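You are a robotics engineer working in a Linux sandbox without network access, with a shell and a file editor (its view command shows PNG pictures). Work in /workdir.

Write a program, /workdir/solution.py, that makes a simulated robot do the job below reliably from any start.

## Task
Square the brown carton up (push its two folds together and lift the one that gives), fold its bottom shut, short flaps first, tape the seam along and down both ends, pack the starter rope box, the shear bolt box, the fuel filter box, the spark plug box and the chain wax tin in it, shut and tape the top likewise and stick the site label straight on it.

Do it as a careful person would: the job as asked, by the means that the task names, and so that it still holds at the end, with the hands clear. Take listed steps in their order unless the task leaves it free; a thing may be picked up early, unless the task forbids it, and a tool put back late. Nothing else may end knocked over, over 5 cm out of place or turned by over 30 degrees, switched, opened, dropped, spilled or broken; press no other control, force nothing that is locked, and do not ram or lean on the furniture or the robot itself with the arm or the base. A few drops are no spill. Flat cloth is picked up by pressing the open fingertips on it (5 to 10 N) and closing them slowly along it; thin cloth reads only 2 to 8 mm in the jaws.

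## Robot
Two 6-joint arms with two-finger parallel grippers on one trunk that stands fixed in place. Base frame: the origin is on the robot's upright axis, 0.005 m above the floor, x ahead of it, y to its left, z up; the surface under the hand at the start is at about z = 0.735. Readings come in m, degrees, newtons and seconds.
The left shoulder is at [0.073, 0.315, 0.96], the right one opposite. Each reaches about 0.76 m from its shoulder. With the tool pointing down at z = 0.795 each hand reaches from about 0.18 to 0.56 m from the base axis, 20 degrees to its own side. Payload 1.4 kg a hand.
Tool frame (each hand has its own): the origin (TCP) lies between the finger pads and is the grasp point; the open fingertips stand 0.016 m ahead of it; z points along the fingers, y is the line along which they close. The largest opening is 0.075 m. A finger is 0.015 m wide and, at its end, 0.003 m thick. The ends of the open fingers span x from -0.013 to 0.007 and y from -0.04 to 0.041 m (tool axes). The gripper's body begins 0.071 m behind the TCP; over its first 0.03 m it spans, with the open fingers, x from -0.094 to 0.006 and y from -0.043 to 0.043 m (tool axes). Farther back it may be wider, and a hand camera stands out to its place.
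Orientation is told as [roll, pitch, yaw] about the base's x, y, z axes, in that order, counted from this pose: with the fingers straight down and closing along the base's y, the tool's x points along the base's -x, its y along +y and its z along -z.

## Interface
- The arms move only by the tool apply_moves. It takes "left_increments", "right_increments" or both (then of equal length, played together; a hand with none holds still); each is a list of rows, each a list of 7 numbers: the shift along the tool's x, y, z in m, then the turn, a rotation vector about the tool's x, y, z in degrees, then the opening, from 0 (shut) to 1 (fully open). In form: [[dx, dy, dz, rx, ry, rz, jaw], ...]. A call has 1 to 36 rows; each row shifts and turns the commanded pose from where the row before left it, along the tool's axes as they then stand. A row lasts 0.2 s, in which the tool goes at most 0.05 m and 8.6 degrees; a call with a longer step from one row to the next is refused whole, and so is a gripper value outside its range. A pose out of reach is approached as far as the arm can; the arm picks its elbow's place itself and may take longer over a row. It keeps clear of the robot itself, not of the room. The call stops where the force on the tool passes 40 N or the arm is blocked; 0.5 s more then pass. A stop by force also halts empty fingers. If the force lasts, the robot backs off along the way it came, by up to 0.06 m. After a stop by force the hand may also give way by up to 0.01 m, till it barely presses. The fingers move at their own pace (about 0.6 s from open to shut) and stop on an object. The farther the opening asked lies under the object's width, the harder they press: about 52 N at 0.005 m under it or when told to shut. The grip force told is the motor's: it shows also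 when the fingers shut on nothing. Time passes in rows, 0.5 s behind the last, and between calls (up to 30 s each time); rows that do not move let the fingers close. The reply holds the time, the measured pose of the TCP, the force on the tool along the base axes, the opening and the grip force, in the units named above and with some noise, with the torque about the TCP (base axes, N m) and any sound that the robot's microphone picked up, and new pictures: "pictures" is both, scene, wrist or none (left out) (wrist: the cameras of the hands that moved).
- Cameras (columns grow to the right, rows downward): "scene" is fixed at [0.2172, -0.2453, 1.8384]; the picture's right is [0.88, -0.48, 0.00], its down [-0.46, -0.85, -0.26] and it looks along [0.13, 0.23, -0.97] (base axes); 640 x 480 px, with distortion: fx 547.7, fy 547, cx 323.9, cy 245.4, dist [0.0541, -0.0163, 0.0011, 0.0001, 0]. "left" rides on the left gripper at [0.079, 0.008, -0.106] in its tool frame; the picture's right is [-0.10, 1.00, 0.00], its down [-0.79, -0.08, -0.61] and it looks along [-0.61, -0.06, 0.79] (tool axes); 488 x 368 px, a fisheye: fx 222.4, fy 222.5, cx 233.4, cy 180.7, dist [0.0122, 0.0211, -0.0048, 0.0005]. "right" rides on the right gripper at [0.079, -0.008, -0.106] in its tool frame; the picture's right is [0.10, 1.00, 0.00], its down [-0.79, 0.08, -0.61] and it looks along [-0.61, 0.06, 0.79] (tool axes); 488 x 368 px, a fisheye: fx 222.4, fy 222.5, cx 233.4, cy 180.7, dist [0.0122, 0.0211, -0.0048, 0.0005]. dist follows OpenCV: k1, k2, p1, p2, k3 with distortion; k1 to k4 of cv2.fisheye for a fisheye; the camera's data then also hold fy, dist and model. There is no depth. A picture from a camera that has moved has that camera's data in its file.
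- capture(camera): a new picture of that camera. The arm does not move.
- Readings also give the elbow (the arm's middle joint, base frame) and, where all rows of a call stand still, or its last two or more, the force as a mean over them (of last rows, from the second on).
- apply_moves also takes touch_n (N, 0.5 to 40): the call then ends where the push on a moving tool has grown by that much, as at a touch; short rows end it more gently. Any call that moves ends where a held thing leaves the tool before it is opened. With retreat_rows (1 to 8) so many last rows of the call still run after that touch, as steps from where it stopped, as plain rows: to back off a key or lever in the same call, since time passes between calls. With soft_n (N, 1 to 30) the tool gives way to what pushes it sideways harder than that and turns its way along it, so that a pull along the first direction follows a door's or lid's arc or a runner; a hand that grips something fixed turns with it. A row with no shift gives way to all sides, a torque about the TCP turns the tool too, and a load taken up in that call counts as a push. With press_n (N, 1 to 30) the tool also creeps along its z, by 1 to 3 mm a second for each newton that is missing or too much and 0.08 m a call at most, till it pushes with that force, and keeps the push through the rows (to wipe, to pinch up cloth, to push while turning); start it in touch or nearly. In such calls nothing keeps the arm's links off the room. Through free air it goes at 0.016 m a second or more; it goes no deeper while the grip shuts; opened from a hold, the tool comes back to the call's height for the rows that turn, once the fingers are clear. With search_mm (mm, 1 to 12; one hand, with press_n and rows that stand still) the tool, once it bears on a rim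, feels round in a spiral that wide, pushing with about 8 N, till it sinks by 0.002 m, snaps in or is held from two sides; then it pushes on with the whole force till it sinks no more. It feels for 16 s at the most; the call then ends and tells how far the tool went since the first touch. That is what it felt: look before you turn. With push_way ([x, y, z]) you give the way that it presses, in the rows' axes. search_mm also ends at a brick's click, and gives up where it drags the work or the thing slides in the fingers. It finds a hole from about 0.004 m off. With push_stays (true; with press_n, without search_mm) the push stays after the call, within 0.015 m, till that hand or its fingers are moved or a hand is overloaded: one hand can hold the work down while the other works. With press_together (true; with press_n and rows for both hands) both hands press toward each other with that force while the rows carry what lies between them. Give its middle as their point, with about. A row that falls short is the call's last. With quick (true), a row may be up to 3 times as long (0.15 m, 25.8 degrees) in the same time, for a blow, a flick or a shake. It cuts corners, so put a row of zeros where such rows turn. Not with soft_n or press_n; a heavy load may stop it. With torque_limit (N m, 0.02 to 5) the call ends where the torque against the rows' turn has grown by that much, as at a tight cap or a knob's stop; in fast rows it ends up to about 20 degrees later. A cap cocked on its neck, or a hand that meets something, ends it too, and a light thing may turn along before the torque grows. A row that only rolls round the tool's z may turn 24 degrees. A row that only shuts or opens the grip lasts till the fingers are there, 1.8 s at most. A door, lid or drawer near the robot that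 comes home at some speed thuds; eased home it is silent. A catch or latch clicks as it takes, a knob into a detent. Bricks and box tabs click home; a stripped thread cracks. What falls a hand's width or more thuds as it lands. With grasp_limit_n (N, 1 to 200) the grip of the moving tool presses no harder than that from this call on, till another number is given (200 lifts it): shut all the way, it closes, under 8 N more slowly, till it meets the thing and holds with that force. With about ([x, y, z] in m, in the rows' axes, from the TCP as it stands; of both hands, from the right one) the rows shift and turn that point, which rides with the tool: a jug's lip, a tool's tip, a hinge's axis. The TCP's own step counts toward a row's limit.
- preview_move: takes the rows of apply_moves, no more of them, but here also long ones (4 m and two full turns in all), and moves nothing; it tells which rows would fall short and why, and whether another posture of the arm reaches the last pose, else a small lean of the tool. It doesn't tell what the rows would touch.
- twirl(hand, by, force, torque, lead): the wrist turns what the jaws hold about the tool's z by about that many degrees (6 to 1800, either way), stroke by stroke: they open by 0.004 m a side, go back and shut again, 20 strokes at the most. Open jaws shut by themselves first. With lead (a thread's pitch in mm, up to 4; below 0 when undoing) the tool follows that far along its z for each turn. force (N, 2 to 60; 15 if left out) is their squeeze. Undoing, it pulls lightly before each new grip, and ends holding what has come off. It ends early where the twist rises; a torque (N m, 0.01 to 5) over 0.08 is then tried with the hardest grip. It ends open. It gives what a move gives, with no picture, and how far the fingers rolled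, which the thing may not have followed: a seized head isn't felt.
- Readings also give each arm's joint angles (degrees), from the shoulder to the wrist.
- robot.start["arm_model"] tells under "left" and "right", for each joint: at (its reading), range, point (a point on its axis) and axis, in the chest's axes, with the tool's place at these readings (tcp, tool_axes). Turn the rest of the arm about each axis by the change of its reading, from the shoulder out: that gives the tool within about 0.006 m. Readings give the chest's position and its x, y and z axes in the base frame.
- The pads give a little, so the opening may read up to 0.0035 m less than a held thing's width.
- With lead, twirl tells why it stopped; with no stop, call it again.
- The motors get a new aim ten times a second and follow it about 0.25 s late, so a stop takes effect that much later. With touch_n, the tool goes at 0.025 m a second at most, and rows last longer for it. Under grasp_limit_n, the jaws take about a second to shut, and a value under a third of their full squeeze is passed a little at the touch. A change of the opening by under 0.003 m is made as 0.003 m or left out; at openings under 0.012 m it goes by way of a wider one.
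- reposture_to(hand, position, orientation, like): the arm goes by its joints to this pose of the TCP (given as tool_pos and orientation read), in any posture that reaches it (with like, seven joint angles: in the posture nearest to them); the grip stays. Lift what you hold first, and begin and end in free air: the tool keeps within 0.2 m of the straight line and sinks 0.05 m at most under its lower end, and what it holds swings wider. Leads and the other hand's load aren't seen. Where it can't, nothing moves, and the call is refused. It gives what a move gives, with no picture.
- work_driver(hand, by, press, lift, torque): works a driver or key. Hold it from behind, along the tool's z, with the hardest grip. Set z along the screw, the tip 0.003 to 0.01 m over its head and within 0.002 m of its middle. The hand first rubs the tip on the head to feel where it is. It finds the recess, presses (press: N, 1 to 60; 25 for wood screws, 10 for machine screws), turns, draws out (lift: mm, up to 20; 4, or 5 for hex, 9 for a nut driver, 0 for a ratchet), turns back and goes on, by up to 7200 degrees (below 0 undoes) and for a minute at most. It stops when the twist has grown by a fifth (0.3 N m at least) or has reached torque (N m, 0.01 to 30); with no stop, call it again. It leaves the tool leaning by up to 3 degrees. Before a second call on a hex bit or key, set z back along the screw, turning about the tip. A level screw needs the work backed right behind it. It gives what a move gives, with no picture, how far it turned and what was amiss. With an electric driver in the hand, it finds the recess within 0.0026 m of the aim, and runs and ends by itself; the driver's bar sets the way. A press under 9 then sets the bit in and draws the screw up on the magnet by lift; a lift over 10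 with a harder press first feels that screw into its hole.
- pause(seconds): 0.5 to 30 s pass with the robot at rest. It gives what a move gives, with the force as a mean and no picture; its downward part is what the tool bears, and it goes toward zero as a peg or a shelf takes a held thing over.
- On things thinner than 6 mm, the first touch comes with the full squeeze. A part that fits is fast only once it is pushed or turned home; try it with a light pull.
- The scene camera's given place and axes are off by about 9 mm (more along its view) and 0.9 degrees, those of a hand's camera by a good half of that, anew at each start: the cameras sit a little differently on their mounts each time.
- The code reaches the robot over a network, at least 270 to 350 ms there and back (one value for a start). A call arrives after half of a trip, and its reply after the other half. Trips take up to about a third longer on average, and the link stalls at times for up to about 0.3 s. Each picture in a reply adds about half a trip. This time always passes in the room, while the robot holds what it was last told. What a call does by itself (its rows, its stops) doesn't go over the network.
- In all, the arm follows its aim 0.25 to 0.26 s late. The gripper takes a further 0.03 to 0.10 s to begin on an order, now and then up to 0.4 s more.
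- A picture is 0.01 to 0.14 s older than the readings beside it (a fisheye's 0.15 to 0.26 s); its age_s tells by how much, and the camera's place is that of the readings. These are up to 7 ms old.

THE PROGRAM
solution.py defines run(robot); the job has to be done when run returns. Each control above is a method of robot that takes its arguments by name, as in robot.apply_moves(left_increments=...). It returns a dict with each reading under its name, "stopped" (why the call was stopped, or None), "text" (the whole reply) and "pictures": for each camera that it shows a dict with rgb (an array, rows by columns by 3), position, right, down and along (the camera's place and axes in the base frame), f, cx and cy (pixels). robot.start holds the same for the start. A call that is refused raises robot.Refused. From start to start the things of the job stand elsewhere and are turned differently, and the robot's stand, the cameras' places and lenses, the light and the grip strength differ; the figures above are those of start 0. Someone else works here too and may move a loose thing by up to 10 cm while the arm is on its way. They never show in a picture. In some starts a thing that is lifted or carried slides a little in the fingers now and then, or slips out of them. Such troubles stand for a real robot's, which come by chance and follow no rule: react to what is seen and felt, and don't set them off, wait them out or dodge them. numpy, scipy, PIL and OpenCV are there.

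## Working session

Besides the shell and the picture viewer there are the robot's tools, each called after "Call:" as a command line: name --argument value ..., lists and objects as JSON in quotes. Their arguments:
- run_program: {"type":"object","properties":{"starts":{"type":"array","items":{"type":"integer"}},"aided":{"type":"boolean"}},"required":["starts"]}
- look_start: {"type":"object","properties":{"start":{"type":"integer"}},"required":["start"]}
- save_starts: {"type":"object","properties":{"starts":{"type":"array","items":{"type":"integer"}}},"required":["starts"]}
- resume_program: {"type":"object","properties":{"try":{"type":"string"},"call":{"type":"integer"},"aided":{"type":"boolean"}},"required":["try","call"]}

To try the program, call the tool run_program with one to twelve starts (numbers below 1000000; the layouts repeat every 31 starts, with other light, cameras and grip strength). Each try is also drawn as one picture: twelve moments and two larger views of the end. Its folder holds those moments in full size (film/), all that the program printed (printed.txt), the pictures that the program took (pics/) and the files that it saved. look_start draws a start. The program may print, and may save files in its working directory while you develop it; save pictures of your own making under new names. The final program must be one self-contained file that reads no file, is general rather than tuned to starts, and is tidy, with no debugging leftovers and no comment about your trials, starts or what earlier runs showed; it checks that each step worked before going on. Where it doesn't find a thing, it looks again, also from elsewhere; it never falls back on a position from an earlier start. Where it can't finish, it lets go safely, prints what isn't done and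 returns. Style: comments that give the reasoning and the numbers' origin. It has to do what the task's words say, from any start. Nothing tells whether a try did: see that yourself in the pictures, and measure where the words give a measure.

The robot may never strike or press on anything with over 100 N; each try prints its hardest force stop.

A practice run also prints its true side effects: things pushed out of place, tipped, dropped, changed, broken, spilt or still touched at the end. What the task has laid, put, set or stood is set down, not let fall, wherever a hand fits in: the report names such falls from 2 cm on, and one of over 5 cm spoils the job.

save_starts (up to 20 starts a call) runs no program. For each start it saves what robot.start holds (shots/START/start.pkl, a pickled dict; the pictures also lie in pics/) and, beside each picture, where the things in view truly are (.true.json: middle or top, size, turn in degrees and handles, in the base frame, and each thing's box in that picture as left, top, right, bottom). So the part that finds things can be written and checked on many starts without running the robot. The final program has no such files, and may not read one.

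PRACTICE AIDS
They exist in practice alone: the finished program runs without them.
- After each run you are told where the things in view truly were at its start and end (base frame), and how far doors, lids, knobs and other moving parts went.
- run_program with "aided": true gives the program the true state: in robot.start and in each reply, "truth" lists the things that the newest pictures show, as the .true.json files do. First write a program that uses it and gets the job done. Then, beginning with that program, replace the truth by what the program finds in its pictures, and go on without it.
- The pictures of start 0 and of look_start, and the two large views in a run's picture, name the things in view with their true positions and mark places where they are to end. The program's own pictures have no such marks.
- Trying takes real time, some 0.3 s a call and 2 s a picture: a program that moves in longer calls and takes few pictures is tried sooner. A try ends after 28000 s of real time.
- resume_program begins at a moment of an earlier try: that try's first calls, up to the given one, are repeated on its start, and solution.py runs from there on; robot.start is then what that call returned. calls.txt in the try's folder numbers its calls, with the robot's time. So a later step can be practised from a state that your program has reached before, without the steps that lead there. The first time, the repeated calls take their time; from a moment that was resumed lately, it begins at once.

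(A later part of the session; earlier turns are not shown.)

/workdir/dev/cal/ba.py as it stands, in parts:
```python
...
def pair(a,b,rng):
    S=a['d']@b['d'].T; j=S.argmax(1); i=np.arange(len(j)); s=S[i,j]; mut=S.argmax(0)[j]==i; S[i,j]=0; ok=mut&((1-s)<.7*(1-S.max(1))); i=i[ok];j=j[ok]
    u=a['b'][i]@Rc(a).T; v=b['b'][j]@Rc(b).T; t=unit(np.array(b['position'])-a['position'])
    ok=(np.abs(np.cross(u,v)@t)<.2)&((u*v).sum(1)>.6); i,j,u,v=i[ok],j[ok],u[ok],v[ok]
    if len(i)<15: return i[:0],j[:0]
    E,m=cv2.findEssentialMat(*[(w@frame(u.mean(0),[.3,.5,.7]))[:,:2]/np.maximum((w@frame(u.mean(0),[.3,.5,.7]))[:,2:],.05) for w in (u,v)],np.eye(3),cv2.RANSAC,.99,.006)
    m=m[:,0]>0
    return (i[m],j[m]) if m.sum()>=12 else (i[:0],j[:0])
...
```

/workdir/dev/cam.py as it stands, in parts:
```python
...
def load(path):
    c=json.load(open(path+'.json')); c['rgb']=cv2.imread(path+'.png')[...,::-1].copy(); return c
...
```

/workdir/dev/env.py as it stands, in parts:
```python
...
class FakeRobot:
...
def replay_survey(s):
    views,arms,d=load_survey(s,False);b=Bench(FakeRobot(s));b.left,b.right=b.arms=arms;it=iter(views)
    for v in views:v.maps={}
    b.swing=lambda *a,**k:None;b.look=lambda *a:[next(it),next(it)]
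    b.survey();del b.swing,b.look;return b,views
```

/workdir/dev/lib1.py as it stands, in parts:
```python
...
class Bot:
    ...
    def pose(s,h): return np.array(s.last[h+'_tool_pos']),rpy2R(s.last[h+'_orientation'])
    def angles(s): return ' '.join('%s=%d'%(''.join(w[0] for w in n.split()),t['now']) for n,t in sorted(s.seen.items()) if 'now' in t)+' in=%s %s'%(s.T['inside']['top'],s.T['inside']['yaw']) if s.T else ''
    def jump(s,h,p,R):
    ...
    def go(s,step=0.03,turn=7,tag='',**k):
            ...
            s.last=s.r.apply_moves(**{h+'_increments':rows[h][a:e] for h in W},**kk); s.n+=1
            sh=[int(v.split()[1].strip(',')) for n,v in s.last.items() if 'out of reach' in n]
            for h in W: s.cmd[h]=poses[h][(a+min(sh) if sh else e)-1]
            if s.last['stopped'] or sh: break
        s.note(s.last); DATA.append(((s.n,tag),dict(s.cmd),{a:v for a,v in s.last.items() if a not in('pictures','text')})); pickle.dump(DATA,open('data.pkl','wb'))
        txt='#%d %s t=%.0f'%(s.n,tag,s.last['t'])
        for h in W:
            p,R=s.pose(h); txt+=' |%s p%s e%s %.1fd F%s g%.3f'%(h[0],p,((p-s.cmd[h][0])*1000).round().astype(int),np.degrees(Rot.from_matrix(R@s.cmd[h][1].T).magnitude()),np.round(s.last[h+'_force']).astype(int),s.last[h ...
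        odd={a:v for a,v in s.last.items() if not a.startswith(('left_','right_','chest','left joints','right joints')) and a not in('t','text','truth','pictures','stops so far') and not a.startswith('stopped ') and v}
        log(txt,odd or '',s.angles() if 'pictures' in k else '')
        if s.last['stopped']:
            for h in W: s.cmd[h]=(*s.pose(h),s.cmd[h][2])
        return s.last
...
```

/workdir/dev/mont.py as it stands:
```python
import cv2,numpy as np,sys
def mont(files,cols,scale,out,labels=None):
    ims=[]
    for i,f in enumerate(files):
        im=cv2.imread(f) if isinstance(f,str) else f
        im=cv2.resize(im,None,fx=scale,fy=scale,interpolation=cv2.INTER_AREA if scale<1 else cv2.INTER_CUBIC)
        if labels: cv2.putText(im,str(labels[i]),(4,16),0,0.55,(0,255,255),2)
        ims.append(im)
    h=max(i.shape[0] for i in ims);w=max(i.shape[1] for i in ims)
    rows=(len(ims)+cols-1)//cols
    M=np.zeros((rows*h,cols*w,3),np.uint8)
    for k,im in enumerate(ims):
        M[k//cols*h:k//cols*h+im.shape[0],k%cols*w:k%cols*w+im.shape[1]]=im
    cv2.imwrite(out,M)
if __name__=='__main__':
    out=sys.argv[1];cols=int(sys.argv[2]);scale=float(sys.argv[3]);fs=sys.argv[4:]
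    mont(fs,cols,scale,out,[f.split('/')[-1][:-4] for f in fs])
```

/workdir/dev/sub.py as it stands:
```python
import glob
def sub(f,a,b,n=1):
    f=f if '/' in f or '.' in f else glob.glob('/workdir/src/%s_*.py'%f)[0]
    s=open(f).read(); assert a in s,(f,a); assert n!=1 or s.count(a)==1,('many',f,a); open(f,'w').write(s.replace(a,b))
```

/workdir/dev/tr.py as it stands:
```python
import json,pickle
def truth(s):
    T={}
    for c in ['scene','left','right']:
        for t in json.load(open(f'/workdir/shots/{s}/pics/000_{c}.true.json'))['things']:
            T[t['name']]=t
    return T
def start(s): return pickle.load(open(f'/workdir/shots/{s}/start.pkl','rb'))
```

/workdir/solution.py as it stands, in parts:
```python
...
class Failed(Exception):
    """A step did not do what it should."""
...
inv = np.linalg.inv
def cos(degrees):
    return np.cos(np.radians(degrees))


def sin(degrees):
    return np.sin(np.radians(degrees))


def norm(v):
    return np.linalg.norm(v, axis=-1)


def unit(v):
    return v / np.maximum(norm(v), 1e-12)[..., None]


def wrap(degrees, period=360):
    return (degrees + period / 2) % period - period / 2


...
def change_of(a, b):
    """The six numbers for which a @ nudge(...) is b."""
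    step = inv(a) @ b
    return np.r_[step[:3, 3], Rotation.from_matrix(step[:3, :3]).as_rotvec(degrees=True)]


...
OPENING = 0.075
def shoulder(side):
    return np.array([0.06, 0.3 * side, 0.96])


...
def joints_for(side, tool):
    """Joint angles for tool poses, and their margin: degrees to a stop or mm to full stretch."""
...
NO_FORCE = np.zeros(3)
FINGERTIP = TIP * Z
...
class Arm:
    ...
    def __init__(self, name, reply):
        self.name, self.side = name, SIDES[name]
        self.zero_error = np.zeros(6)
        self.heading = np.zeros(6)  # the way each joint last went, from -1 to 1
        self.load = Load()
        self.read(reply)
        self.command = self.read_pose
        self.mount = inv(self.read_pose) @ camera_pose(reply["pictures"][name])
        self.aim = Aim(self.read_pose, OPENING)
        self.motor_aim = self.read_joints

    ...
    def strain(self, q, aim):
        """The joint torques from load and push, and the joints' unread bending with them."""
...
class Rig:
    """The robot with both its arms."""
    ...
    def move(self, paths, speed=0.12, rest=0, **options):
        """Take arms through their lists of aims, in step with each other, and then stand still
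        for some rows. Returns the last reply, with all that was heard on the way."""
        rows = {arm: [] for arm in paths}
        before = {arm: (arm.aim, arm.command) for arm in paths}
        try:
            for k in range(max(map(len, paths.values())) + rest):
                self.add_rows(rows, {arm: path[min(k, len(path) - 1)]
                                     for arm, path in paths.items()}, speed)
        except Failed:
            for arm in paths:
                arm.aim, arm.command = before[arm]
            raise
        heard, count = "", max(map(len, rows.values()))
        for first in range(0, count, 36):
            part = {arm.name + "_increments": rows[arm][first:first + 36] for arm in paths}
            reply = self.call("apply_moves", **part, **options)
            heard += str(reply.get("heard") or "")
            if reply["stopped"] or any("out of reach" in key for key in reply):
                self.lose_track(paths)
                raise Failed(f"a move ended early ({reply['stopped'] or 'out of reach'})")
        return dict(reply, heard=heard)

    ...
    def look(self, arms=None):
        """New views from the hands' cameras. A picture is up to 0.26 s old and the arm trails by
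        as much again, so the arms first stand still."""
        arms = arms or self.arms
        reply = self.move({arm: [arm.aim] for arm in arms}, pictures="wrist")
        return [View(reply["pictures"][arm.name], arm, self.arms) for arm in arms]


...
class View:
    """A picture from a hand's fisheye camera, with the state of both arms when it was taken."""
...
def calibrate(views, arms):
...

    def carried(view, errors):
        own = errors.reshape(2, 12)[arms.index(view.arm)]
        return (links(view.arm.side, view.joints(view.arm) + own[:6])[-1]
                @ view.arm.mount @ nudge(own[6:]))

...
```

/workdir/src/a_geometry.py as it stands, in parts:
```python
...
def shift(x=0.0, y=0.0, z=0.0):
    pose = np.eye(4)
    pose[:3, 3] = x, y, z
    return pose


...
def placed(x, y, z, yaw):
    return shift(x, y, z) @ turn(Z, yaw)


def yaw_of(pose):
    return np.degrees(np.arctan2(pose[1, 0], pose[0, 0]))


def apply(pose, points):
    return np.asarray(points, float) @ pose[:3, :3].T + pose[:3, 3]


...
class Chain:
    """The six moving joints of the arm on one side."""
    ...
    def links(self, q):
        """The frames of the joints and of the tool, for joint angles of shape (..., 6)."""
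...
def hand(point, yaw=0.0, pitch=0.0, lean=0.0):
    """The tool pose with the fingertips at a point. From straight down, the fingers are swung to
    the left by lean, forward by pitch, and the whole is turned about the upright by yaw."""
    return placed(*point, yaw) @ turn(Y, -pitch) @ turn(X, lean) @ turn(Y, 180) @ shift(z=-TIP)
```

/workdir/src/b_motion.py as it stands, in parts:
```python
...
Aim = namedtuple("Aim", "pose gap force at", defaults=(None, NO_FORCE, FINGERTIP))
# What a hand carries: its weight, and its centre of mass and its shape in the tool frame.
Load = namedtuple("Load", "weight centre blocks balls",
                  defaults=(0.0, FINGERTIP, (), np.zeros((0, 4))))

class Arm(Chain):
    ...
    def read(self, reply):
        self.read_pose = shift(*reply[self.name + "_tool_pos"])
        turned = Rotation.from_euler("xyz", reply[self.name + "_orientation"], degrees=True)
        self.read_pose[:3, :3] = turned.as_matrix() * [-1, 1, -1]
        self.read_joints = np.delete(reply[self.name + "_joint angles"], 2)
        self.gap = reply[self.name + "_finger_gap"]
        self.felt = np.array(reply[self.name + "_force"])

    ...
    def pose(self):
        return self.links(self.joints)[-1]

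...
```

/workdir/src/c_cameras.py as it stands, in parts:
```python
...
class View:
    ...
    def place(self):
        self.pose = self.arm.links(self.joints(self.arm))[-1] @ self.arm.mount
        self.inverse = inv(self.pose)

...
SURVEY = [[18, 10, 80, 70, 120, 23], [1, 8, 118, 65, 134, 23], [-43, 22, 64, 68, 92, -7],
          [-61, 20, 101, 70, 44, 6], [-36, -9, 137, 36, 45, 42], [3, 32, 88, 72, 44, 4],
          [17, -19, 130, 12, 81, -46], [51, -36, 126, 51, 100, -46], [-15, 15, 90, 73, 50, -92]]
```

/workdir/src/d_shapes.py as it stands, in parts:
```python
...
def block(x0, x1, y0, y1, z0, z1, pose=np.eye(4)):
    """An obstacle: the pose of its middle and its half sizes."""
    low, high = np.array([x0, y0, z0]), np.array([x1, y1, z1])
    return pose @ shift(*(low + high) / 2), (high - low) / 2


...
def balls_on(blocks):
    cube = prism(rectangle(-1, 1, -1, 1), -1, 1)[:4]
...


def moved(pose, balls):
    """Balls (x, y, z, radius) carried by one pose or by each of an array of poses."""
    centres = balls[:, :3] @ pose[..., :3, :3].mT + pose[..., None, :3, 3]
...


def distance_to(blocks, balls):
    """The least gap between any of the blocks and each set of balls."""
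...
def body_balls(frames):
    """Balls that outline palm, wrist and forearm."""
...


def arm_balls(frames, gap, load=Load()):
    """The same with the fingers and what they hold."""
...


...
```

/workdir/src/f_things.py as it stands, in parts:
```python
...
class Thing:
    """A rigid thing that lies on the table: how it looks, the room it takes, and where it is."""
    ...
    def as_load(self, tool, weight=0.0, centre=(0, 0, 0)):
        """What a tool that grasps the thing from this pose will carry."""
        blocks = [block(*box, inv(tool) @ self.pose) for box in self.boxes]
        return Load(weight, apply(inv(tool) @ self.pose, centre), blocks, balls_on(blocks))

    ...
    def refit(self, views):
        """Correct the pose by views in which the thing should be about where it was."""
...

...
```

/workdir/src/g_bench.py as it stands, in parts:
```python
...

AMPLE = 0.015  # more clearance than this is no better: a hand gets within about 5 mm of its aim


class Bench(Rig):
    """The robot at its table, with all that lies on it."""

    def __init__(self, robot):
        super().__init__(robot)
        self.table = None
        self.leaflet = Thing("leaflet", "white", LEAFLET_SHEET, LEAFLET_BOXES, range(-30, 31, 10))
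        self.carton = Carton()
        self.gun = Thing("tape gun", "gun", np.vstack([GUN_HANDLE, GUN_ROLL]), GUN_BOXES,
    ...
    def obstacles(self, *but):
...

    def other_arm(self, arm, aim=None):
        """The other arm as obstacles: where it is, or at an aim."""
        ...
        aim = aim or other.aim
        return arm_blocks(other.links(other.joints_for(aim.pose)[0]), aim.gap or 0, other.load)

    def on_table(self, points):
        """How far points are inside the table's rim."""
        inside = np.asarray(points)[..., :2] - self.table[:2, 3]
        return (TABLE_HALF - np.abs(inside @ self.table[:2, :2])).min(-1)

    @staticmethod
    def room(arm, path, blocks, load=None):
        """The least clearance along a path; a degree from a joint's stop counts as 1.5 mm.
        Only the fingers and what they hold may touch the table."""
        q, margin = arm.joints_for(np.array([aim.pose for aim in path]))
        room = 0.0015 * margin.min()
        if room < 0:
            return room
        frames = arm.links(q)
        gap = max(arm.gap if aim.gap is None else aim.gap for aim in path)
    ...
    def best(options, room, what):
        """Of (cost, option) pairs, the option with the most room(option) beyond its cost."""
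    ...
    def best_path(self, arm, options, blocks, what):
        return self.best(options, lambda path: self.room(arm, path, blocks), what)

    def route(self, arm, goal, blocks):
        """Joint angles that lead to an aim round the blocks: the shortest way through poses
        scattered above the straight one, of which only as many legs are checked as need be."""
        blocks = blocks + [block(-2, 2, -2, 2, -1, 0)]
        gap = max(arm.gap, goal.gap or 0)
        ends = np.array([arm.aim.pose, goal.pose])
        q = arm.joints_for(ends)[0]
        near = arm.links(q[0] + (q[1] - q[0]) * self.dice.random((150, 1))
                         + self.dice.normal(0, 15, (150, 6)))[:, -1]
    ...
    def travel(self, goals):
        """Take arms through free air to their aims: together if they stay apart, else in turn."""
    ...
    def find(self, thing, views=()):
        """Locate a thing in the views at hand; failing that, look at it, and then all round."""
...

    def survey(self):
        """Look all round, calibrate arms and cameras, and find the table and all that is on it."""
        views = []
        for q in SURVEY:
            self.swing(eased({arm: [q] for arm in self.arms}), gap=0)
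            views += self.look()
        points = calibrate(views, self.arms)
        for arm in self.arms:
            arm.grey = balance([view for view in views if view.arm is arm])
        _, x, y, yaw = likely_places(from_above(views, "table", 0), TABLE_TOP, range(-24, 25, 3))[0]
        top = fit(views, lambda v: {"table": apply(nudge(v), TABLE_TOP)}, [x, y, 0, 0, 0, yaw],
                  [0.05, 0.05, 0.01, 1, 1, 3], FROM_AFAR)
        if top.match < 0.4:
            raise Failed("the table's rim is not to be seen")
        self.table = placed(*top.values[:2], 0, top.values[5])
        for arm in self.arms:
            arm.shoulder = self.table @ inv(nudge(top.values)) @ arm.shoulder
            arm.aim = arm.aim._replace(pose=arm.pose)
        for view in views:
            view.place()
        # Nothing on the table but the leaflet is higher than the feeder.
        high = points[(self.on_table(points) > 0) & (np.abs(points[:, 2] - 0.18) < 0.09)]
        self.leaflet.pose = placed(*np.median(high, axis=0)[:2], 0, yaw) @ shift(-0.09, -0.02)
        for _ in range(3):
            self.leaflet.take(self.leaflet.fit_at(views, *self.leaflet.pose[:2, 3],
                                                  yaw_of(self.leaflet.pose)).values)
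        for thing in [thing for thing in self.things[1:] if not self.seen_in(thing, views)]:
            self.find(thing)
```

```bash
cd /workdir; cat >> dev/env.py <<'E'
def fake_bench(s):
    f='/workdir/dev/benches/%d.pkl'%s
    if os.path.exists(f):
        b=Bench(FakeRobot(s));thaw(b,f);return b
    b=Bench(FakeRobot(s));T=truth(s);z0=[t for t in T.values() if 'box' in t['name']][0]['foot_top_z'][0]
    for a in b.arms: a.shoulder=Chain(a.side,z0).shoulder;a.aim=Aim(a.links(SURVEY[-1])[-1],0);a.gap=0
    I=T['brown carton inside'];b.carton.pose=placed(*I['top'][:2],0,I['yaw'])@shift(.075,.045)
    for t in b.things[2:]:
        n=[k for k in T if k.endswith(t.name)]
        if n: t.pose=placed(*T[n[0]]['centre'][:2],t.height,T[n[0]]['yaw']+90*(t is b.label))
    return b
exec(open('/workdir/dev/freeze.py').read())
E
mkdir -p dev/benches; cat > dev/freeze.py <<'E'
import pickle,io,time,os,glob
def _pack(x,b):
    if isinstance(x,Thing): return ('@thing',b.things.index(x))
    if isinstance(x,Arm): return ('@arm',b.arms.index(x))
    if isinstance(x,(Aim,Load)): return ('@'+type(x).__name__,tuple(x))
    if isinstance(x,list): return [_pack(y,b) for y in x]
    return x
def _unpack(x,b):
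    if isinstance(x,list): return [_unpack(y,b) for y in x]
    if isinstance(x,tuple) and len(x)==2 and isinstance(x[0],str) and x[0][0]=='@':
        return b.things[x[1]] if x[0]=='@thing' else b.arms[x[1]] if x[0]=='@arm' else {'@Aim':Aim,'@Load':Load}[x[0]](*x[1])
    return x
def freeze(b,f,**more):
    pickle.dump(([{k:_pack(v,b) for k,v in o.__dict__.items() if k!='robot' and not callable(v)} for o in [b]+b.arms+b.things],more),open(f,'wb'))
def thaw(b,f):
    S,more=pickle.load(open(f,'rb'))
    for o,d in zip([b]+b.arms+b.things,S): o.__dict__.update({k:_unpack(v,b) for k,v in d.items() if isinstance(o,Carton) or k not in('faces','boxes','yaws','colour')})
    return more
E
cat > /tmp/t.py <<'E'
exec(open('/workdir/dev/env.py').read())
for s in range(31):
    try: b=fake_bench(s)
    except Exception as e: print(s,'no',e);continue
    F=b.carton.pose@shift(-.185);yaw=yaw_of(F)+90;B=b.obstacles(b.carton,*b.goods);out=''
    def P(u,v,z,p,l): return Aim(hand(apply(F,[u,v,z]),yaw,p,l),0)
    for lean in(45,35,25):
        r=max((min(b.room(b.left,[P(-.022,v,.002,p,-lean)],B),.015),-abs(v),-abs(p-20),v,p) for v in(0,-.02,-.035) for p in(5,20,35,45));out+=' L%d:%3d v%3d p%2d'%(lean,r[0]*1e3,r[3]*1e3,r[4])
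    r=max((min(b.room(b.right,[P(.388,v,.002,p,0),P(.36,v,.09,p,-8)],B),.015),-abs(v),-abs(p-20),v,p) for v in(0,-.02,.02) for p in(0,10,20,30,40));out+=' |R:%3d v%3d p%2d'%(r[0]*1e3,r[3]*1e3,r[4])
    for sh in(.075,.12):
        r=max((min(b.room(b.right,[P(sh+.225+.15*cs,0,.15*sn-.015,p,-20) for cs,sn in[(cos(a),sin(a)) for a in(100,138)]],B),.015),-abs(p-20),p) for p in(20,35,45,55,65));out+=' |over%.2f:%3d p%2d'%(sh,r[0]*1e3,r[2])
        r=max((min(b.room(b.left,[P(sh,0,.002,p,-52)],B),.015),-abs(p-20),p) for p in(5,20,35,45));out+=' L%3d p%2d'%(r[0]*1e3,r[2])
    print('%2d'%s,out)
E
python3 /tmp/t.py
```

```text
 0  L45:-34 v-20 p45 L35:-23 v-35 p45 L25:-12 v-35 p45 |R: 15 v  0 p20 |over0.07: 15 p35 L -9 p 5 |over0.12: 15 p35 L  7 p20
 1  L45:  2 v-35 p35 L35: 14 v-35 p35 L25: 15 v-20 p35 |R: 15 v  0 p20 |over0.07: 15 p35 L 11 p20 |over0.12: 15 p35 L 14 p20
 2  L45: 15 v-20 p20 L35: 15 v-20 p20 L25: 15 v  0 p35 |R: 15 v-20 p30 |over0.07: 15 p65 L 14 p20 |over0.12: 15 p55 L 14 p20
 3  L45: 15 v  0 p20 L35: 15 v  0 p20 L25: 15 v  0 p20 |R: 15 v  0 p20 |over0.07: 15 p20 L 14 p20 |over0.12: 15 p20 L 14 p20
 4  L45: 11 v-35 p20 L35: 15 v-35 p20 L25: 15 v  0 p35 |R: 15 v  0 p20 |over0.07: 15 p20 L 14 p20 |over0.12: 15 p20 L 14 p20
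 5  L45: 15 v  0 p20 L35: 15 v  0 p20 L25: 15 v  0 p20 |R: -7 v 20 p30 |over0.07: 15 p45 L 14 p20 |over0.12: 15 p45 L 14 p20
 6  L45: 15 v  0 p20 L35: 15 v  0 p20 L25: 15 v  0 p20 |R: 15 v  0 p20 |over0.07: 15 p20 L 14 p20 |over0.12: 15 p20 L 14 p20
 7  L45: 15 v-20 p20 L35: 15 v-20 p20 L25: 15 v  0 p35 |R: 15 v  0 p20 |over0.07: 15 p20 L 14 p20 |over0.12: 15 p20 L 14 p20
 8  L45: -6 v-35 p 5 L35: -2 v-20 p 5 L25:  2 v-35 p35 |R: 15 v  0 p20 |over0.07: 15 p35 L  1 p20 |over0.12: 15 p20 L 14 p20
 9  L45: 15 v  0 p20 L35: 15 v  0 p20 L25: 15 v  0 p20 |R: -4 v 20 p 0 |over0.07: 15 p20 L 14 p20 |over0.12: 15 p20 L 14 p20
10  L45: 15 v-20 p20 L35: 15 v-20 p20 L25: 15 v  0 p35 |R: 15 v  0 p20 |over0.07: 15 p20 L 14 p20 |over0.12: 15 p20 L 14 p20
11  L45: 15 v  0 p20 L35: 15 v  0 p20 L25: 15 v  0 p20 |R: 15 v  0 p20 |over0.07: 15 p55 L 14 p20 |over0.12: 15 p35 L 14 p20
12  L45: 15 v-20 p20 L35: 15 v-20 p20 L25: 15 v  0 p35 |R: 15 v  0 p20 |over0.07: 15 p20 L 14 p20 |over0.12: 15 p20 L 14 p20
13  L45: 15 v  0 p20 L35: 15 v  0 p20 L25: 15 v  0 p20 |R: 15 v  0 p20 |over0.07: 15 p20 L 14 p20 |over0.12: 15 p20 L 14 p20
14  L45: 15 v  0 p20 L35: 15 v  0 p20 L25: 15 v  0 p20 |R: 15 v  0 p30 |over0.07: 15 p55 L 14 p20 |over0.12: 15 p45 L 14 p20
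15  L45: 15 v-20 p20 L35: 15 v-20 p20 L25: 15 v  0 p35 |R: 15 v  0 p20 |over0.07: 15 p20 L 14 p20 |over0.12: 15 p20 L 14 p20
16  L45: 15 v  0 p20 L35: 15 v  0 p20 L25: 15 v  0 p20 |R: 15 v-20 p30 |over0.07: 15 p20 L 14 p20 |over0.12: 15 p20 L 14 p20
17  L45: 15 v  0 p 5 L35: 15 v  0 p20 L25: 15 v  0 p20 |R: 15 v  0 p20 |over0.07: 15 p20 L 14 p20 |over0.12: 15 p20 L 14 p20
18  L45: 15 v  0 p20 L35: 15 v  0 p20 L25: 15 v  0 p20 |R: 15 v  0 p20 |over0.07: 15 p20 L 14 p20 |over0.12: 15 p20 L 14 p20
19  L45: 15 v  0 p20 L35: 15 v  0 p20 L25: 15 v  0 p20 |R: 15 v  0 p20 |over0.07: 15 p20 L 14 p20 |over0.12: 15 p20 L 14 p20
20  L45: 15 v-20 p20 L35: 15 v-20 p20 L25: 15 v  0 p35 |R: 15 v  0 p20 |over0.07: 15 p20 L 14 p20 |over0.12: 15 p20 L 14 p20
21  L45: 15 v-20 p20 L35: 15 v-20 p20 L25: 15 v  0 p35 |R: 15 v-20 p30 |over0.07: 15 p20 L 14 p20 |over0.12: 15 p20 L 14 p20
22  L45: 15 v-20 p20 L35: 15 v-20 p20 L25: 15 v  0 p35 |R: 15 v-20 p40 |over0.07: 15 p35 L 14 p20 |over0.12: 15 p20 L 14 p20
23  L45: 15 v  0 p20 L35: 15 v  0 p20 L25: 15 v  0 p20 |R: 15 v  0 p20 |over0.07: 15 p45 L 14 p20 |over0.12: 15 p35 L 14 p20
24  L45: 15 v-20 p20 L35: 15 v-20 p20 L25: 15 v  0 p35 |R: 15 v  0 p20 |over0.07: 15 p45 L 14 p20 |over0.12: 15 p35 L 14 p20
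25  L45:  4 v-35 p20 L35: 14 v-20 p35 L25: 15 v-20 p35 |R: 15 v  0 p20 |over0.07: 15 p35 L 14 p20 |over0.12: 15 p20 L 14 p20
26  L45:-11 v-35 p35 L35: -3 v-35 p35 L25:  7 v-35 p35 |R: 15 v  0 p20 |over0.07: 15 p20 L 10 p20 |over0.12: 15 p20 L 14 p20
27  L45: 15 v  0 p20 L35: 15 v  0 p20 L25: 15 v  0 p20 |R: -2 v 20 p10 |over0.07: 15 p35 L 14 p20 |over0.12: 15 p35 L 14 p20
28  L45: 15 v  0 p20 L35: 15 v  0 p20 L25: 15 v  0 p20 |R: 15 v  0 p20 |over0.07: 15 p35 L 14 p20 |over0.12: 15 p20 L 14 p20
29  L45: 15 v  0 p20 L35: 15 v  0 p20 L25: 15 v  0 p20 |R: 15 v  0 p20 |over0.07: 15 p20 L 14 p20 |over0.12: 15 p20 L 14 p20
30  L45:  2 v-35 p35 L35: 14 v-35 p35 L25: 15 v-20 p35 |R: 15 v  0 p30 |over0.07: 15 p55 L  6 p20 |over0.12: 15 p45 L 14 p20
```

```bash
cd /workdir; python3 - <<'E'
import sys;sys.path.insert(0,'dev')
from sub import sub
s=open('src/g_bench.py').read()
a=s.index('    @staticmethod\n    def room');b=s.index('    def route')
s=s[:a]+s[b:]
s=s.replace('''class Bench(Rig):''','''Choice = namedtuple("Choice", "score option")


def room(arm, path, blocks, load=None):
    """The least clearance along a path of aims; a degree from a joint's stop counts as 1.5 mm.
    Only the fingers and what they hold may touch the table."""
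    q, margin = arm.joints_for(np.array([aim.pose for aim in path]))
    if margin.min() < 0:
        return -1.0
    frames = arm.links(q)
    gap = max(arm.gap if aim.gap is None else aim.gap for aim in path)
    return min(0.0015 * margin.min(), (body_balls(frames) @ [0, 0, 1, -1]).min() + 0.005,
               distance_to(blocks, arm_balls(frames, gap, load or arm.load)).min())


def rate(options, room_for):
    """Of (cost, option) pairs, the one with the most room beyond its cost."""
    chosen = Choice(-1.0, None)
    for cost, option in sorted(options, key=lambda pair: pair[0]):
        if AMPLE - cost <= chosen.score:
            break
        spare = min(room_for(option), AMPLE)
        if spare > 0 and spare - cost > chosen.score:
            chosen = Choice(spare - cost, option)
    return chosen


def choose(options, room_for, what):
    option = rate(options, room_for).option
    if option is None:
        raise Failed(f"there is no room to {what}")
    return option


def choose_path(arm, options, blocks, what, load=None):
    return choose(options, lambda path: room(arm, path, blocks, load), what)


def best_room(arm, options, blocks, load=None):
    """The room along the best of some paths."""
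    path = rate(options, lambda path: room(arm, path, blocks, load)).option
    return room(arm, path, blocks, load) if path else -1.0


def carried(change, path):
    """A path that has gone along with a thing's change of pose."""
    return [aim._replace(pose=change @ aim.pose, force=change[:3, :3] @ aim.force) for aim in path]


class Bench(Rig):''')
s=s.replace('self.room(','room(').replace('self.best(','choose(').replace('AMPLE = 0.015  # more clearance than this is no better: a hand gets within about 5 mm of its aim\n\n\n','AMPLE = 0.015  # more clearance than this is no better: a hand gets within about 5 mm of its aim\n')
s=s.replace('''    def survey(self):''','''    def reach_for(self, thing, plan):
        """Bring hands to the start of the paths that plan() gives, and return these paths as they
        have to run for where the thing is seen from there: it may have been moved meanwhile."""
        for _ in range(4):
            paths, before = plan(), thing.pose
            self.travel({arm: path[0] for arm, path in paths.items()})
            views = self.look(list(paths))
            if not thing.refit(views):
                self.find(thing, views)
            elif (np.abs(change_of(before, thing.pose)) < [0.012] * 3 + [6] * 3).all():
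                return {arm: carried(thing.pose @ inv(before), path) for arm, path in paths.items()}
        raise Failed(f"the {thing.name} is not where the hands expect it")

    def survey(self):''')
open('src/g_bench.py','w').write(s)
sub('c','def carried(view','def expected(view');sub('c','carried(view, e','expected(view, e',0)
open('src/h_carrying.py','w').write('''

# ---------------------------------------------------------------- taking and putting down

GENTLE_GRIP = 12  # newtons; a light box is spoilt by a hard grip


def persist(step, *arguments, tries=3):
    """Do a step that starts from what it sees; try again if it fails."""
    for left in reversed(range(tries)):
        try:
            return step(*arguments)
        except Failed as trouble:
            if not left:
                raise
            print(f"Once more, since {trouble}.")
            back_off(arguments[0])


def back_off(bench):
    """Draw the empty hands back along their fingers, and up."""
    for arm in bench.arms:
        if not arm.load.blocks:
            ways = [(cost, [Aim(shift(z=up) @ arm.pose @ shift(z=-back))]) for cost, back, up in
                    ((0, 0.05, 0.04), (0.002, 0.06, 0), (0.002, 0, 0.06), (0.01, 0.02, 0.01))]
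            path = rate(ways, lambda path: room(arm, path, CHEST)).option
            if path:
                bench.move({arm: path}, speed=0.06)


def take(bench, arm, thing, grasps, width, force, weight, centre):
    """Grasp a thing by the best of grasps(), each a path from above it, and lift it."""
    def plan():
        blocks = bench.obstacles(thing) + bench.other_arm(arm)
        return {arm: choose_path(arm, grasps(), blocks, f"grasp the {thing.name}")}

    path = bench.reach_for(thing, plan)[arm]
    bench.move({arm: path}, speed=0.08)
    bench.move({arm: [path[-1]._replace(gap=0)]}, grasp_limit_n=force)
    if abs(arm.gap - width) > 0.007:
        bench.move({arm: path[::-1]}, speed=0.06)
        raise Failed(f"the grasp missed the {thing.name}")
    arm.load = thing.as_load(arm.pose, weight, centre)
    thing.pose = None
    bench.move({arm: [Aim(shift(z=0.05) @ path[-1].pose)]}, speed=0.06)


def grasps_of(good, arm):
    """Paths that put the jaws across a box's width, or across the tin, with their tips low."""
    gap = min(good.size[1] + 0.022, OPENING)
    outward = np.degrees(np.arctan2(*(good.pose - arm.shoulder)[1::-1, 3]))
    yaws = outward + np.arange(-75, 76, 25) if good.round else yaw_of(good.pose) + np.array([0, 180])
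    for yaw, pitch, lean in itertools.product(yaws, (0, 12, 24, 36, 48, -12), (0, -8, 8, -16, 16)):
        pose = hand(good.pose[:3, 3] + 0.007 * Z, yaw, pitch, lean) @ shift(-0.012 * sin(pitch))
        yield (abs(pitch) / 6000 + abs(lean) / 2000 + abs(wrap(yaw - outward)) / 1e5,
               [Aim(shift(z=0.05) @ pose @ shift(z=-0.035), gap), Aim(shift(z=0.05) @ pose, gap),
                Aim(pose, gap)])


def take_good(bench, arm, good):
    take(bench, arm, good, lambda: grasps_of(good, arm), good.size[1], GENTLE_GRIP, 0.7,
         good.size[2] / 2 * Z)


def lowering(arm, pose, gap):
    """The path that sets down at a pose what a hand holds, as wide as its jaws will open."""
    return [Aim(shift(z=height) @ pose @ inv(arm.load.seat), gap) for height in (0.06, 0.01, -0.001)]


def set_down(bench, arm, thing, path):
    """Follow a path with the jaws shut, open them at its end and go back along it."""
    bench.travel({arm: Aim(path[0].pose)})
    bench.move({arm: [Aim(aim.pose) for aim in path]}, speed=0.06)
    thing.pose, arm.load = arm.pose @ arm.load.seat, Load()
    thing.pose = placed(*thing.pose[:2, 3], thing.height, yaw_of(thing.pose))
    bench.move({arm: [Aim(path[-1].pose), path[-1], *path[::-1]]}, speed=0.08)


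def park(bench, good, keep_out):
    """Put a thing to pack on the nearest free place where it is easy to take again."""
    arm = bench.right if good.round else bench.left
    origin = good.pose[:3, 3]
    take_good(bench, arm, good)
    blocks = bench.obstacles()

    def room_at(pose):
        around = moved(pose, balls_on([block(*good.boxes[0])]))
        return min(bench.on_table(around).min() - 0.015, distance_to(keep_out, around) - 0.005,
                   distance_to(blocks, around) - 0.025)

    places = []
    for way, far in itertools.product(range(-30, 91, 6), np.arange(0.2, 0.56, 0.03)):
        pose = placed(*arm.shoulder[:2, 3], 0, way * arm.side) @ shift(far)
        if room_at(pose) > 0:
            places.append((norm(pose[:3, 3] - origin) / 100 + max(far - 0.42, 0) / 20, pose))
    gap = min(good.size[1] + 0.016, OPENING)
    pose = choose(places, lambda pose: min(room_at(pose), room(arm, lowering(arm, pose, gap), blocks)),
                  f"put the {good.name} aside")
    set_down(bench, arm, good, lowering(arm, pose, gap))
    bench.find(good, bench.look([arm]))


def make_way(bench, keep_out):
    for good in bench.goods:
        if distance_to(keep_out, balls_on(good.blocks())) < 0:
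            persist(park, bench, good, keep_out)
''')
sub('b','''its weight, and its centre of mass and its shape in the tool frame.
Load = namedtuple("Load", "weight centre blocks balls",
                  defaults=(0.0, FINGERTIP, (), np.zeros((0, 4))))''','''its weight, and its centre of mass, pose and shape in the tool frame.
Load = namedtuple("Load", "weight centre seat blocks balls",
                  defaults=(0.0, FINGERTIP, None, (), np.zeros((0, 4))))''')
sub('f','''        blocks = [block(*box, inv(tool) @ self.pose) for box in self.boxes]
        return Load(weight, apply(inv(tool) @ self.pose, centre), blocks, balls_on(blocks))''','''        seat = inv(tool) @ self.pose
        blocks = [block(*box, seat) for box in self.boxes]
        return Load(weight, apply(seat, centre), seat, blocks, balls_on(blocks))''')
open('src/i_squaring.py','w').write('''

# ---------------------------------------------------------------- squaring the carton up

# The flat carton lies on one long wall. Its left fold stays on the table; the right one rises.
FLAT_HALF = (LONG + SHORT + CARD) / 2


def fingertip(frame, point, pitch, lean, force=NO_FORCE):
    """The aim for shut fingers at a point of a lying carton's frame (x to the right, y away)."""
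    return Aim(frame @ hand(point, 90, pitch, lean), 0, frame[:3, :3] @ force)


def squeezing(frame, arm, pitch, force, height):
    """The left fingertip as a stop on the table, the right fingers upright behind their fold."""
    way = np.array([np.sqrt(4 * FLAT_HALF ** 2 - height ** 2), 0, height])
    if arm.side > 0:
        return fingertip(frame, [-FLAT_HALF - 0.002, 0, 0.004], pitch, -45,
                         0.8 * force * unit(way) - 4 * Z)
    return fingertip(frame, way + [0.004 - FLAT_HALF, 0, 0.002], pitch, -90 * height, -force * unit(way))


def folding(frame, arm, pitch, corner, force):
    """The same hands with the tube at an angle. The stop moves right as the tube goes over, so
    that all of it stays above where it lay; the right fingers overhang its top edge."""
    fold = -FLAT_HALF + np.interp(corner, [40, 125], [0.02, 0.1])
    if arm.side > 0:
        return fingertip(frame, [fold - 0.002, 0, 0.004], pitch, np.interp(corner, [60, 115], [-45, -56]),
                         force * X / 2 - 2 * Z)
    edge = [fold + LONG + SHORT * cos(corner) + 0.016, 0, SHORT * sin(corner) - 0.012]
    return fingertip(frame, edge, pitch, np.interp(corner, [60, 115], [-10, -20]), force * -(X + 0.7 * Z))


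def squaring_paths(frame, arm):
    """The chief poses of squaring up, for each pitch of the hand at its start and end."""
    for first, last in itertools.product((20, 10, 30, 40), (20, 35, 45, 55)):
        beside = carried(shift(*frame[:3, 0] * -0.014 * arm.side), [squeezing(frame, arm, first, 0, 0)])
        path = (carried(shift(z=0.08), beside) + beside + [squeezing(frame, arm, first, 0, 0.09)]
                + [folding(frame, arm, last, corner, 0) for corner in (60, 100, 140)])
        yield abs(first - 20) / 1e4 + abs(last - 20) / 1e4, path


def pitch_in(frame, aim):
    _, forward, up = frame[:3, :3].T @ aim.pose[:3, 2]
    return np.degrees(np.arctan2(forward, -up))


def sliding_paths(start, end, arm):
    """A fingertip grips the card about three times as well as the table does."""
    for pitch, out in itertools.product((20, 30, 40), (0.15, 0.11)):
        def on(frame, height, force):
            return fingertip(frame, [-out * arm.side, -0.03, 0.012 + height], pitch, 0, -force * Z)
        yield (pitch - 20) / 1e4 + (0.15 - out) / 50, [
            on(start, 0.09, 0), on(start, 0.01, 0), on(start, 0, 4), on(end, 0, 4), on(end, 0, 0),
            on(end, 0.07, 0)]


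def place_to_square_up(bench):
    """Where the flat carton should lie for both hands to have room at its folds."""
    carton = bench.carton
    blocks = bench.obstacles(carton, *bench.goods)
    rim = balls_on([block(*carton.boxes[0])])

    def room_at(frame):
        # The near flaps may hang over the table's edge, but not the walls.
        spare = min(distance_to(blocks, moved(frame, rim)), bench.on_table(moved(frame, rim)).min() + 0.06)
        for arm in bench.arms:
            if spare > 0:
                spare = min(spare, best_room(arm, squaring_paths(frame, arm), blocks) - 0.003)
        return spare

    changes = itertools.product((0, -0.02, 0.02, -0.04, 0.04), (0, -0.025, -0.05, -0.075, -0.1), (0, -8, 8))
    return choose([(np.hypot(x, y) / 50 + abs(yaw) / 8000 + 0.002 * bool(x or y or yaw),
                    carton.pose @ placed(x, y, 0, yaw)) for x, y, yaw in changes], room_at,
                  "square the carton up")


def make_room(bench):
    """Put aside what lies round the carton, and slide it clear of the feeder and the gun."""
    carton, frame = bench.carton, place_to_square_up(bench)
    around = (-FLAT_HALF - 0.02, FLAT_HALF + 0.02, -0.3, 0.2, -1, 1)
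    make_way(bench, [block(*around, carton.pose), block(*around, frame),
                     block(-FLAT_HALF - 0.16, 0, -0.15, 0.09, -1, 1, frame)])  # the left hand
    if not np.allclose(frame, carton.pose):
        paths = bench.reach_for(carton, lambda: {
            arm: choose_path(arm, sliding_paths(carton.pose, frame, arm), bench.obstacles(carton),
                             "slide the carton") for arm in bench.arms})
        bench.move(paths, speed=0.06)
        carton.pose = frame
        bench.find(carton, bench.look())


def square_up(bench):
    carton, arms = bench.carton, bench.arms
    paths = bench.reach_for(carton, lambda: {
        arm: choose_path(arm, squaring_paths(carton.pose, arm), bench.obstacles(carton),
                         "square the carton up") for arm in arms})
    frame = carton.pose

    def both(pose_for, stage, *steps):
        return {arm: [pose_for(frame, arm, pitch_in(frame, paths[arm][stage]), *step) for step in steps]
                for arm in arms}

    bench.move({arm: paths[arm][:2] for arm in arms}, speed=0.08)
    bench.move(both(squeezing, 0, (0, 0), (7, 0)), speed=0.04)
    DBG('sq')
    bench.move(both(squeezing, 0, (9, 0.09)), speed=0.05)
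    DBG('raised')
    for force in range(12, 34, 3):
        bench.move(both(squeezing, 0, (force, 0.09)), speed=0.04)
        LOG('f', force, norm(bench.left.tip - bench.right.tip))
        if norm(bench.left.tip - bench.right.tip) < 2 * FLAT_HALF - 0.015:
            break
    DBG('open')
    bench.move(both(folding, -1, *[(corner, 3) for corner in (60, 80, 100)]), speed=0.05)
    DBG('100')
    bench.move(both(folding, -1, *[(corner, 3) for corner in (110, 120, 130, 138)]), speed=0.04)
    DBG('138')
    bench.move(both(folding, -1, *[(corner, 0) for corner in (125,)]), speed=0.04)
    right = bench.right
    last = pitch_in(frame, paths[right][-1])
    bench.move({right: [carried(shift(*frame[:3, 0] * (0.1 - np.interp(c, [40, 125], [0.02, 0.1]))), [folding(frame, right, last, c, 0)])[0] for c in (110, 95, 80, 70)]}, speed=0.05)
    DBG('free')
''')
open('src/z_run.py','w').write('''

# ---------------------------------------------------------------- the job

STEPS = [("look round", Bench.survey),
         ("make room", make_room),
         ("square the carton up", square_up)]


def run(robot):
    bench = Bench(robot)
    for name, step in STEPS:
        step(bench)
''')
E
cat > dev/hook.py <<'E'

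# ======== dev hook
np.set_printoptions(precision=3,suppress=True,linewidth=220)
class G: n=0;t=0;b=None;f=None;truth={};seen={};views=[]
def LOG(*a):
    if G.f is None: G.f=open('log.txt','w')
    print(*['%.4g'%x if isinstance(x,float) else x for x in a],file=G.f,flush=True)
def TRUE():
    S=G.seen
    return ' '.join('%s=%d'%(''.join(w[0] for w in n.split()),t['now']) for n,t in sorted(S.items()) if 'now' in t)+(' in=%s %s'%(S['inside']['top'],S['inside']['yaw']) if 'inside' in S else '')
def STATE(b,arms=None):
    return ' '.join('|%s e%s %.0fd F%s g%d'%(a.name[0],((apply(a.pose,a.aim.at)-apply(a.aim.pose,a.aim.at))*1e3).round().astype(int),norm(change_of(a.pose,a.aim.pose)[3:]),a.felt.round().astype(int),a.gap*1e3) for a in arms or b.arms)
def DBG(tag,level=1):
    b=G.b
    if level<=CFG.get('dbg',1):
        r=_call(b,'apply_moves',**{a.name+'_increments':[[0]*6+[float(a.aim.gap/OPENING)]] for a in b.arms},pictures=CFG.get('cams','both'))
        for a in b.arms:
            if a.name in r['pictures']: View(r['pictures'][a.name],a,b.arms)
    LOG('  >',tag,'#%d t=%.0f'%(G.n,G.t),STATE(b),TRUE())
_call0=Rig.call
def _call(s,control,**k):
    G.n+=1
    r=_call0(s,control,**k);G.t=r['t']
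    G.seen={t['name'].replace('brown carton ',''):t for t in r.get('truth',[])};G.truth.update(G.seen)
    odd={a:v for a,v in r.items() if not a.startswith(('left_','right_','chest','left joints','right joints','stopped ')) and a not in('t','text','truth','pictures','stops so far') and v}
    if odd: LOG('  !! #%d'%G.n,odd,STATE(s))
    return r
Rig.call=_call
_vinit=View.__init__
def _vi(s,*a):
    _vinit(s,*a);s.n=G.n;os.makedirs('views',exist_ok=True)
    pickle.dump(dict(s.__dict__,arm=s.arm.name,states={a.name:x for a,x in s.states.items()}),open('views/%03d_%s.pkl'%(G.n,s.arm.name),'wb'))
View.__init__=_vi
_acc=Thing.accept
def _ac(s,f):
    old=s.pose;r=_acc(s,f)
    if G.n>18 or not r: LOG('  fit #%d'%G.n,s.name,'' if r else 'NO',f.values[:2],np.round(f.values[2:]).astype(int),'m%.2f %d'%(f.match,f.shown),'' if old is None else 'd%s'%np.round(np.r_[(f.values[:2]-old[:2,3])*1e3,wrap(f.values[2]-yaw_of(old))]).astype(int),TRUE() if s.name=='carton' else '')
    return r
Thing.accept=_ac
_finit=Failed.__init__
def _fi(s,*a): _finit(s,*a);LOG('  FAILED #%d'%G.n,*a)
Failed.__init__=_fi
def run(robot):
    import traceback
    first=0;src=CFG.get('src')
    if src:
        class R0: start=pickle.load(open('/workdir/shots/0/start.pkl','rb'))
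        b=Bench(R0);b.robot=robot;m=thaw(b,src);G.n=m['n'];first=CFG['first'];G.truth=m.get('truth',{})
    else: b=Bench(robot)
    G.b=b
    try:
        for k,(name,step) in enumerate(STEPS):
            if k<first: continue
            freeze(b,'state%02d.pkl'%k,n=G.n,truth=G.truth)
            if k>=CFG.get('stop',99): break
            LOG('== %d %s #%d t=%.0f'%(k,name,G.n,G.t));step(b)
        else: freeze(b,'state%02d.pkl'%(k+1),n=G.n,truth=G.truth)
        if 'extra' in globals(): extra(b);freeze(b,'state99.pkl',n=G.n,truth=G.truth)
        LOG('== END #%d t=%.0f'%(G.n,G.t))
    except Exception as e:
        LOG(traceback.format_exc() if not isinstance(e,Failed) else ' <- '.join('%s:%d'%(x.name,x.lineno) for x in traceback.extract_tb(e.__traceback__)[::-1]));freeze(b,'fail.pkl',n=G.n,truth=G.truth);print('FAIL',e)
        CFG['dbg']=9;DBG('fail')
E
cat > dev/mk.py <<'E'
# mk.py [from=RUN_startS:STEP] [stop=K] [dbg=N] [x=extra.py]  -> solution.py (dev build)
import sys,glob,pickle
A=dict(a.split('=') for a in sys.argv[1:]);C={k:int(v) for k,v in A.items() if k in('stop','dbg')}
if 'cams' in A: C['cams']=A['cams']
if 'from' in A:
    r,k=A['from'].split(':');r,s=r.split('_');d=glob.glob('/workdir/runs/%03d_start%s'%(int(r),s))[0];C['src']=d+'/state%02d.pkl'%int(k);C['first']=int(A.get('first',k))
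    print('resume',d.split('/')[-1],pickle.load(open(C['src'],'rb'))[1]['n'])
s=''.join(open(f).read() for f in sorted(glob.glob('/workdir/src/*.py')))+'\nCFG=%r\n'%C+open('/workdir/dev/freeze.py').read()+open('/workdir/dev/hook.py').read()+(open(A['x']).read() if 'x' in A else '')
compile(s,'solution.py','exec');open('/workdir/solution.py','w').write(s)
E
cat >> dev/env.py <<'E'
def LOG(*a): pass
def DBG(*a): pass
def dry(b,verbose=False):
    "make a bench run without a robot: moves succeed at once, things are where expected"
    b.rows=0
    def call(control,**k):
        b.rows+=max([len(v) for n,v in k.items() if n.endswith('increments')]+[0])+4
        for a in b.arms:
            q=a.joints_for(a.aim.pose)[0];a.read_joints=q-a.zero_error-a.strain(q,a.aim)[1]
            if a.aim.gap>0 or not a.load.blocks: a.gap=a.aim.gap
            if 'grasp_limit_n' in k and a.name+'_increments' in k:
                t=min([t for t in b.things if t.pose is not None],key=lambda t:distance_to(t.blocks(),np.r_[a.tip,0][None]));a.gap=t.size[1] if isinstance(t,Good) else .022 if t is b.gun else .003
        return {'stopped':None,'heard':'rip snap'}
    b.call=call;b.look=lambda *a:[None]
    for t in b.things: t.refit=lambda *a,**k:True
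    return b
def load_views(run,*ns,state=None):
    d=glob.glob('/workdir/runs/%03d_start%s'%tuple(map(int,run.split('_'))))[0];b=Bench(FakeRobot(0));thaw(b,d+'/'+state+'.pkl' if state else sorted(glob.glob(d+'/state*.pkl'))[-1]);arms={a.name:a for a in b.arms};out=[]
    for n in ns:
        for f in sorted(glob.glob(d+'/views/%03d_*.pkl'%n)):
            x=pickle.load(open(f,'rb'));v=View.__new__(View);v.__dict__.update(x);v.arm=arms[x['arm']];v.states={arms[k]:q for k,q in x['states'].items()};v.place();out.append(v)
    return b,out
E
python3 - <<'E'
exec(open('/workdir/dev/env.py').read())
for s in (2,6,14,20,24,29):
    b,views=replay_survey(s);freeze(b,'dev/benches/%d.pkl'%s);dry(b);t0=time.time();p=b.carton.pose;g=[x.pose for x in b.goods]
    make_room(b);print(s,change_of(p,b.carton.pose),[(x.name[:5],x.pose[:2,3]) for x,y in zip(b.goods,g) if x.pose is not y],b.rows*.2,time.time()-t0);square_up(b)
E
```

```text
Once more, since there is no room to put the shear bolt box aside.Traceback (most recent call last):
  File "<stdin>", line 4, in <module>
  File "/workdir/src/i_squaring.py", line 82, in make_room
    make_way(bench, [block(*around, carton.pose), block(*around, frame),
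    ~~~~~~~~^^^^^^^^^^^^^^^^^^^^^^^^^^^^^^^^^^^^^^^^^^^^^^^^^^^^^^^^^^^^
                     block(-FLAT_HALF - 0.16, 0, -0.15, 0.09, -1, 1, frame)])  # the left hand
                     ^^^^^^^^^^^^^^^^^^^^^^^^^^^^^^^^^^^^^^^^^^^^^^^^^^^^^^^^
  File "/workdir/src/h_carrying.py", line 106, in make_way
    persist(park, bench, good, keep_out)
    ~~~~~~~^^^^^^^^^^^^^^^^^^^^^^^^^^^^^
  File "/workdir/src/h_carrying.py", line 12, in persist
    return step(*arguments)
  File "/workdir/src/h_carrying.py", line 82, in park
    origin = good.pose[:3, 3]
             ~~~~~~~~~^^^^^^^
TypeError: 'NoneType' object is not subscriptable
```

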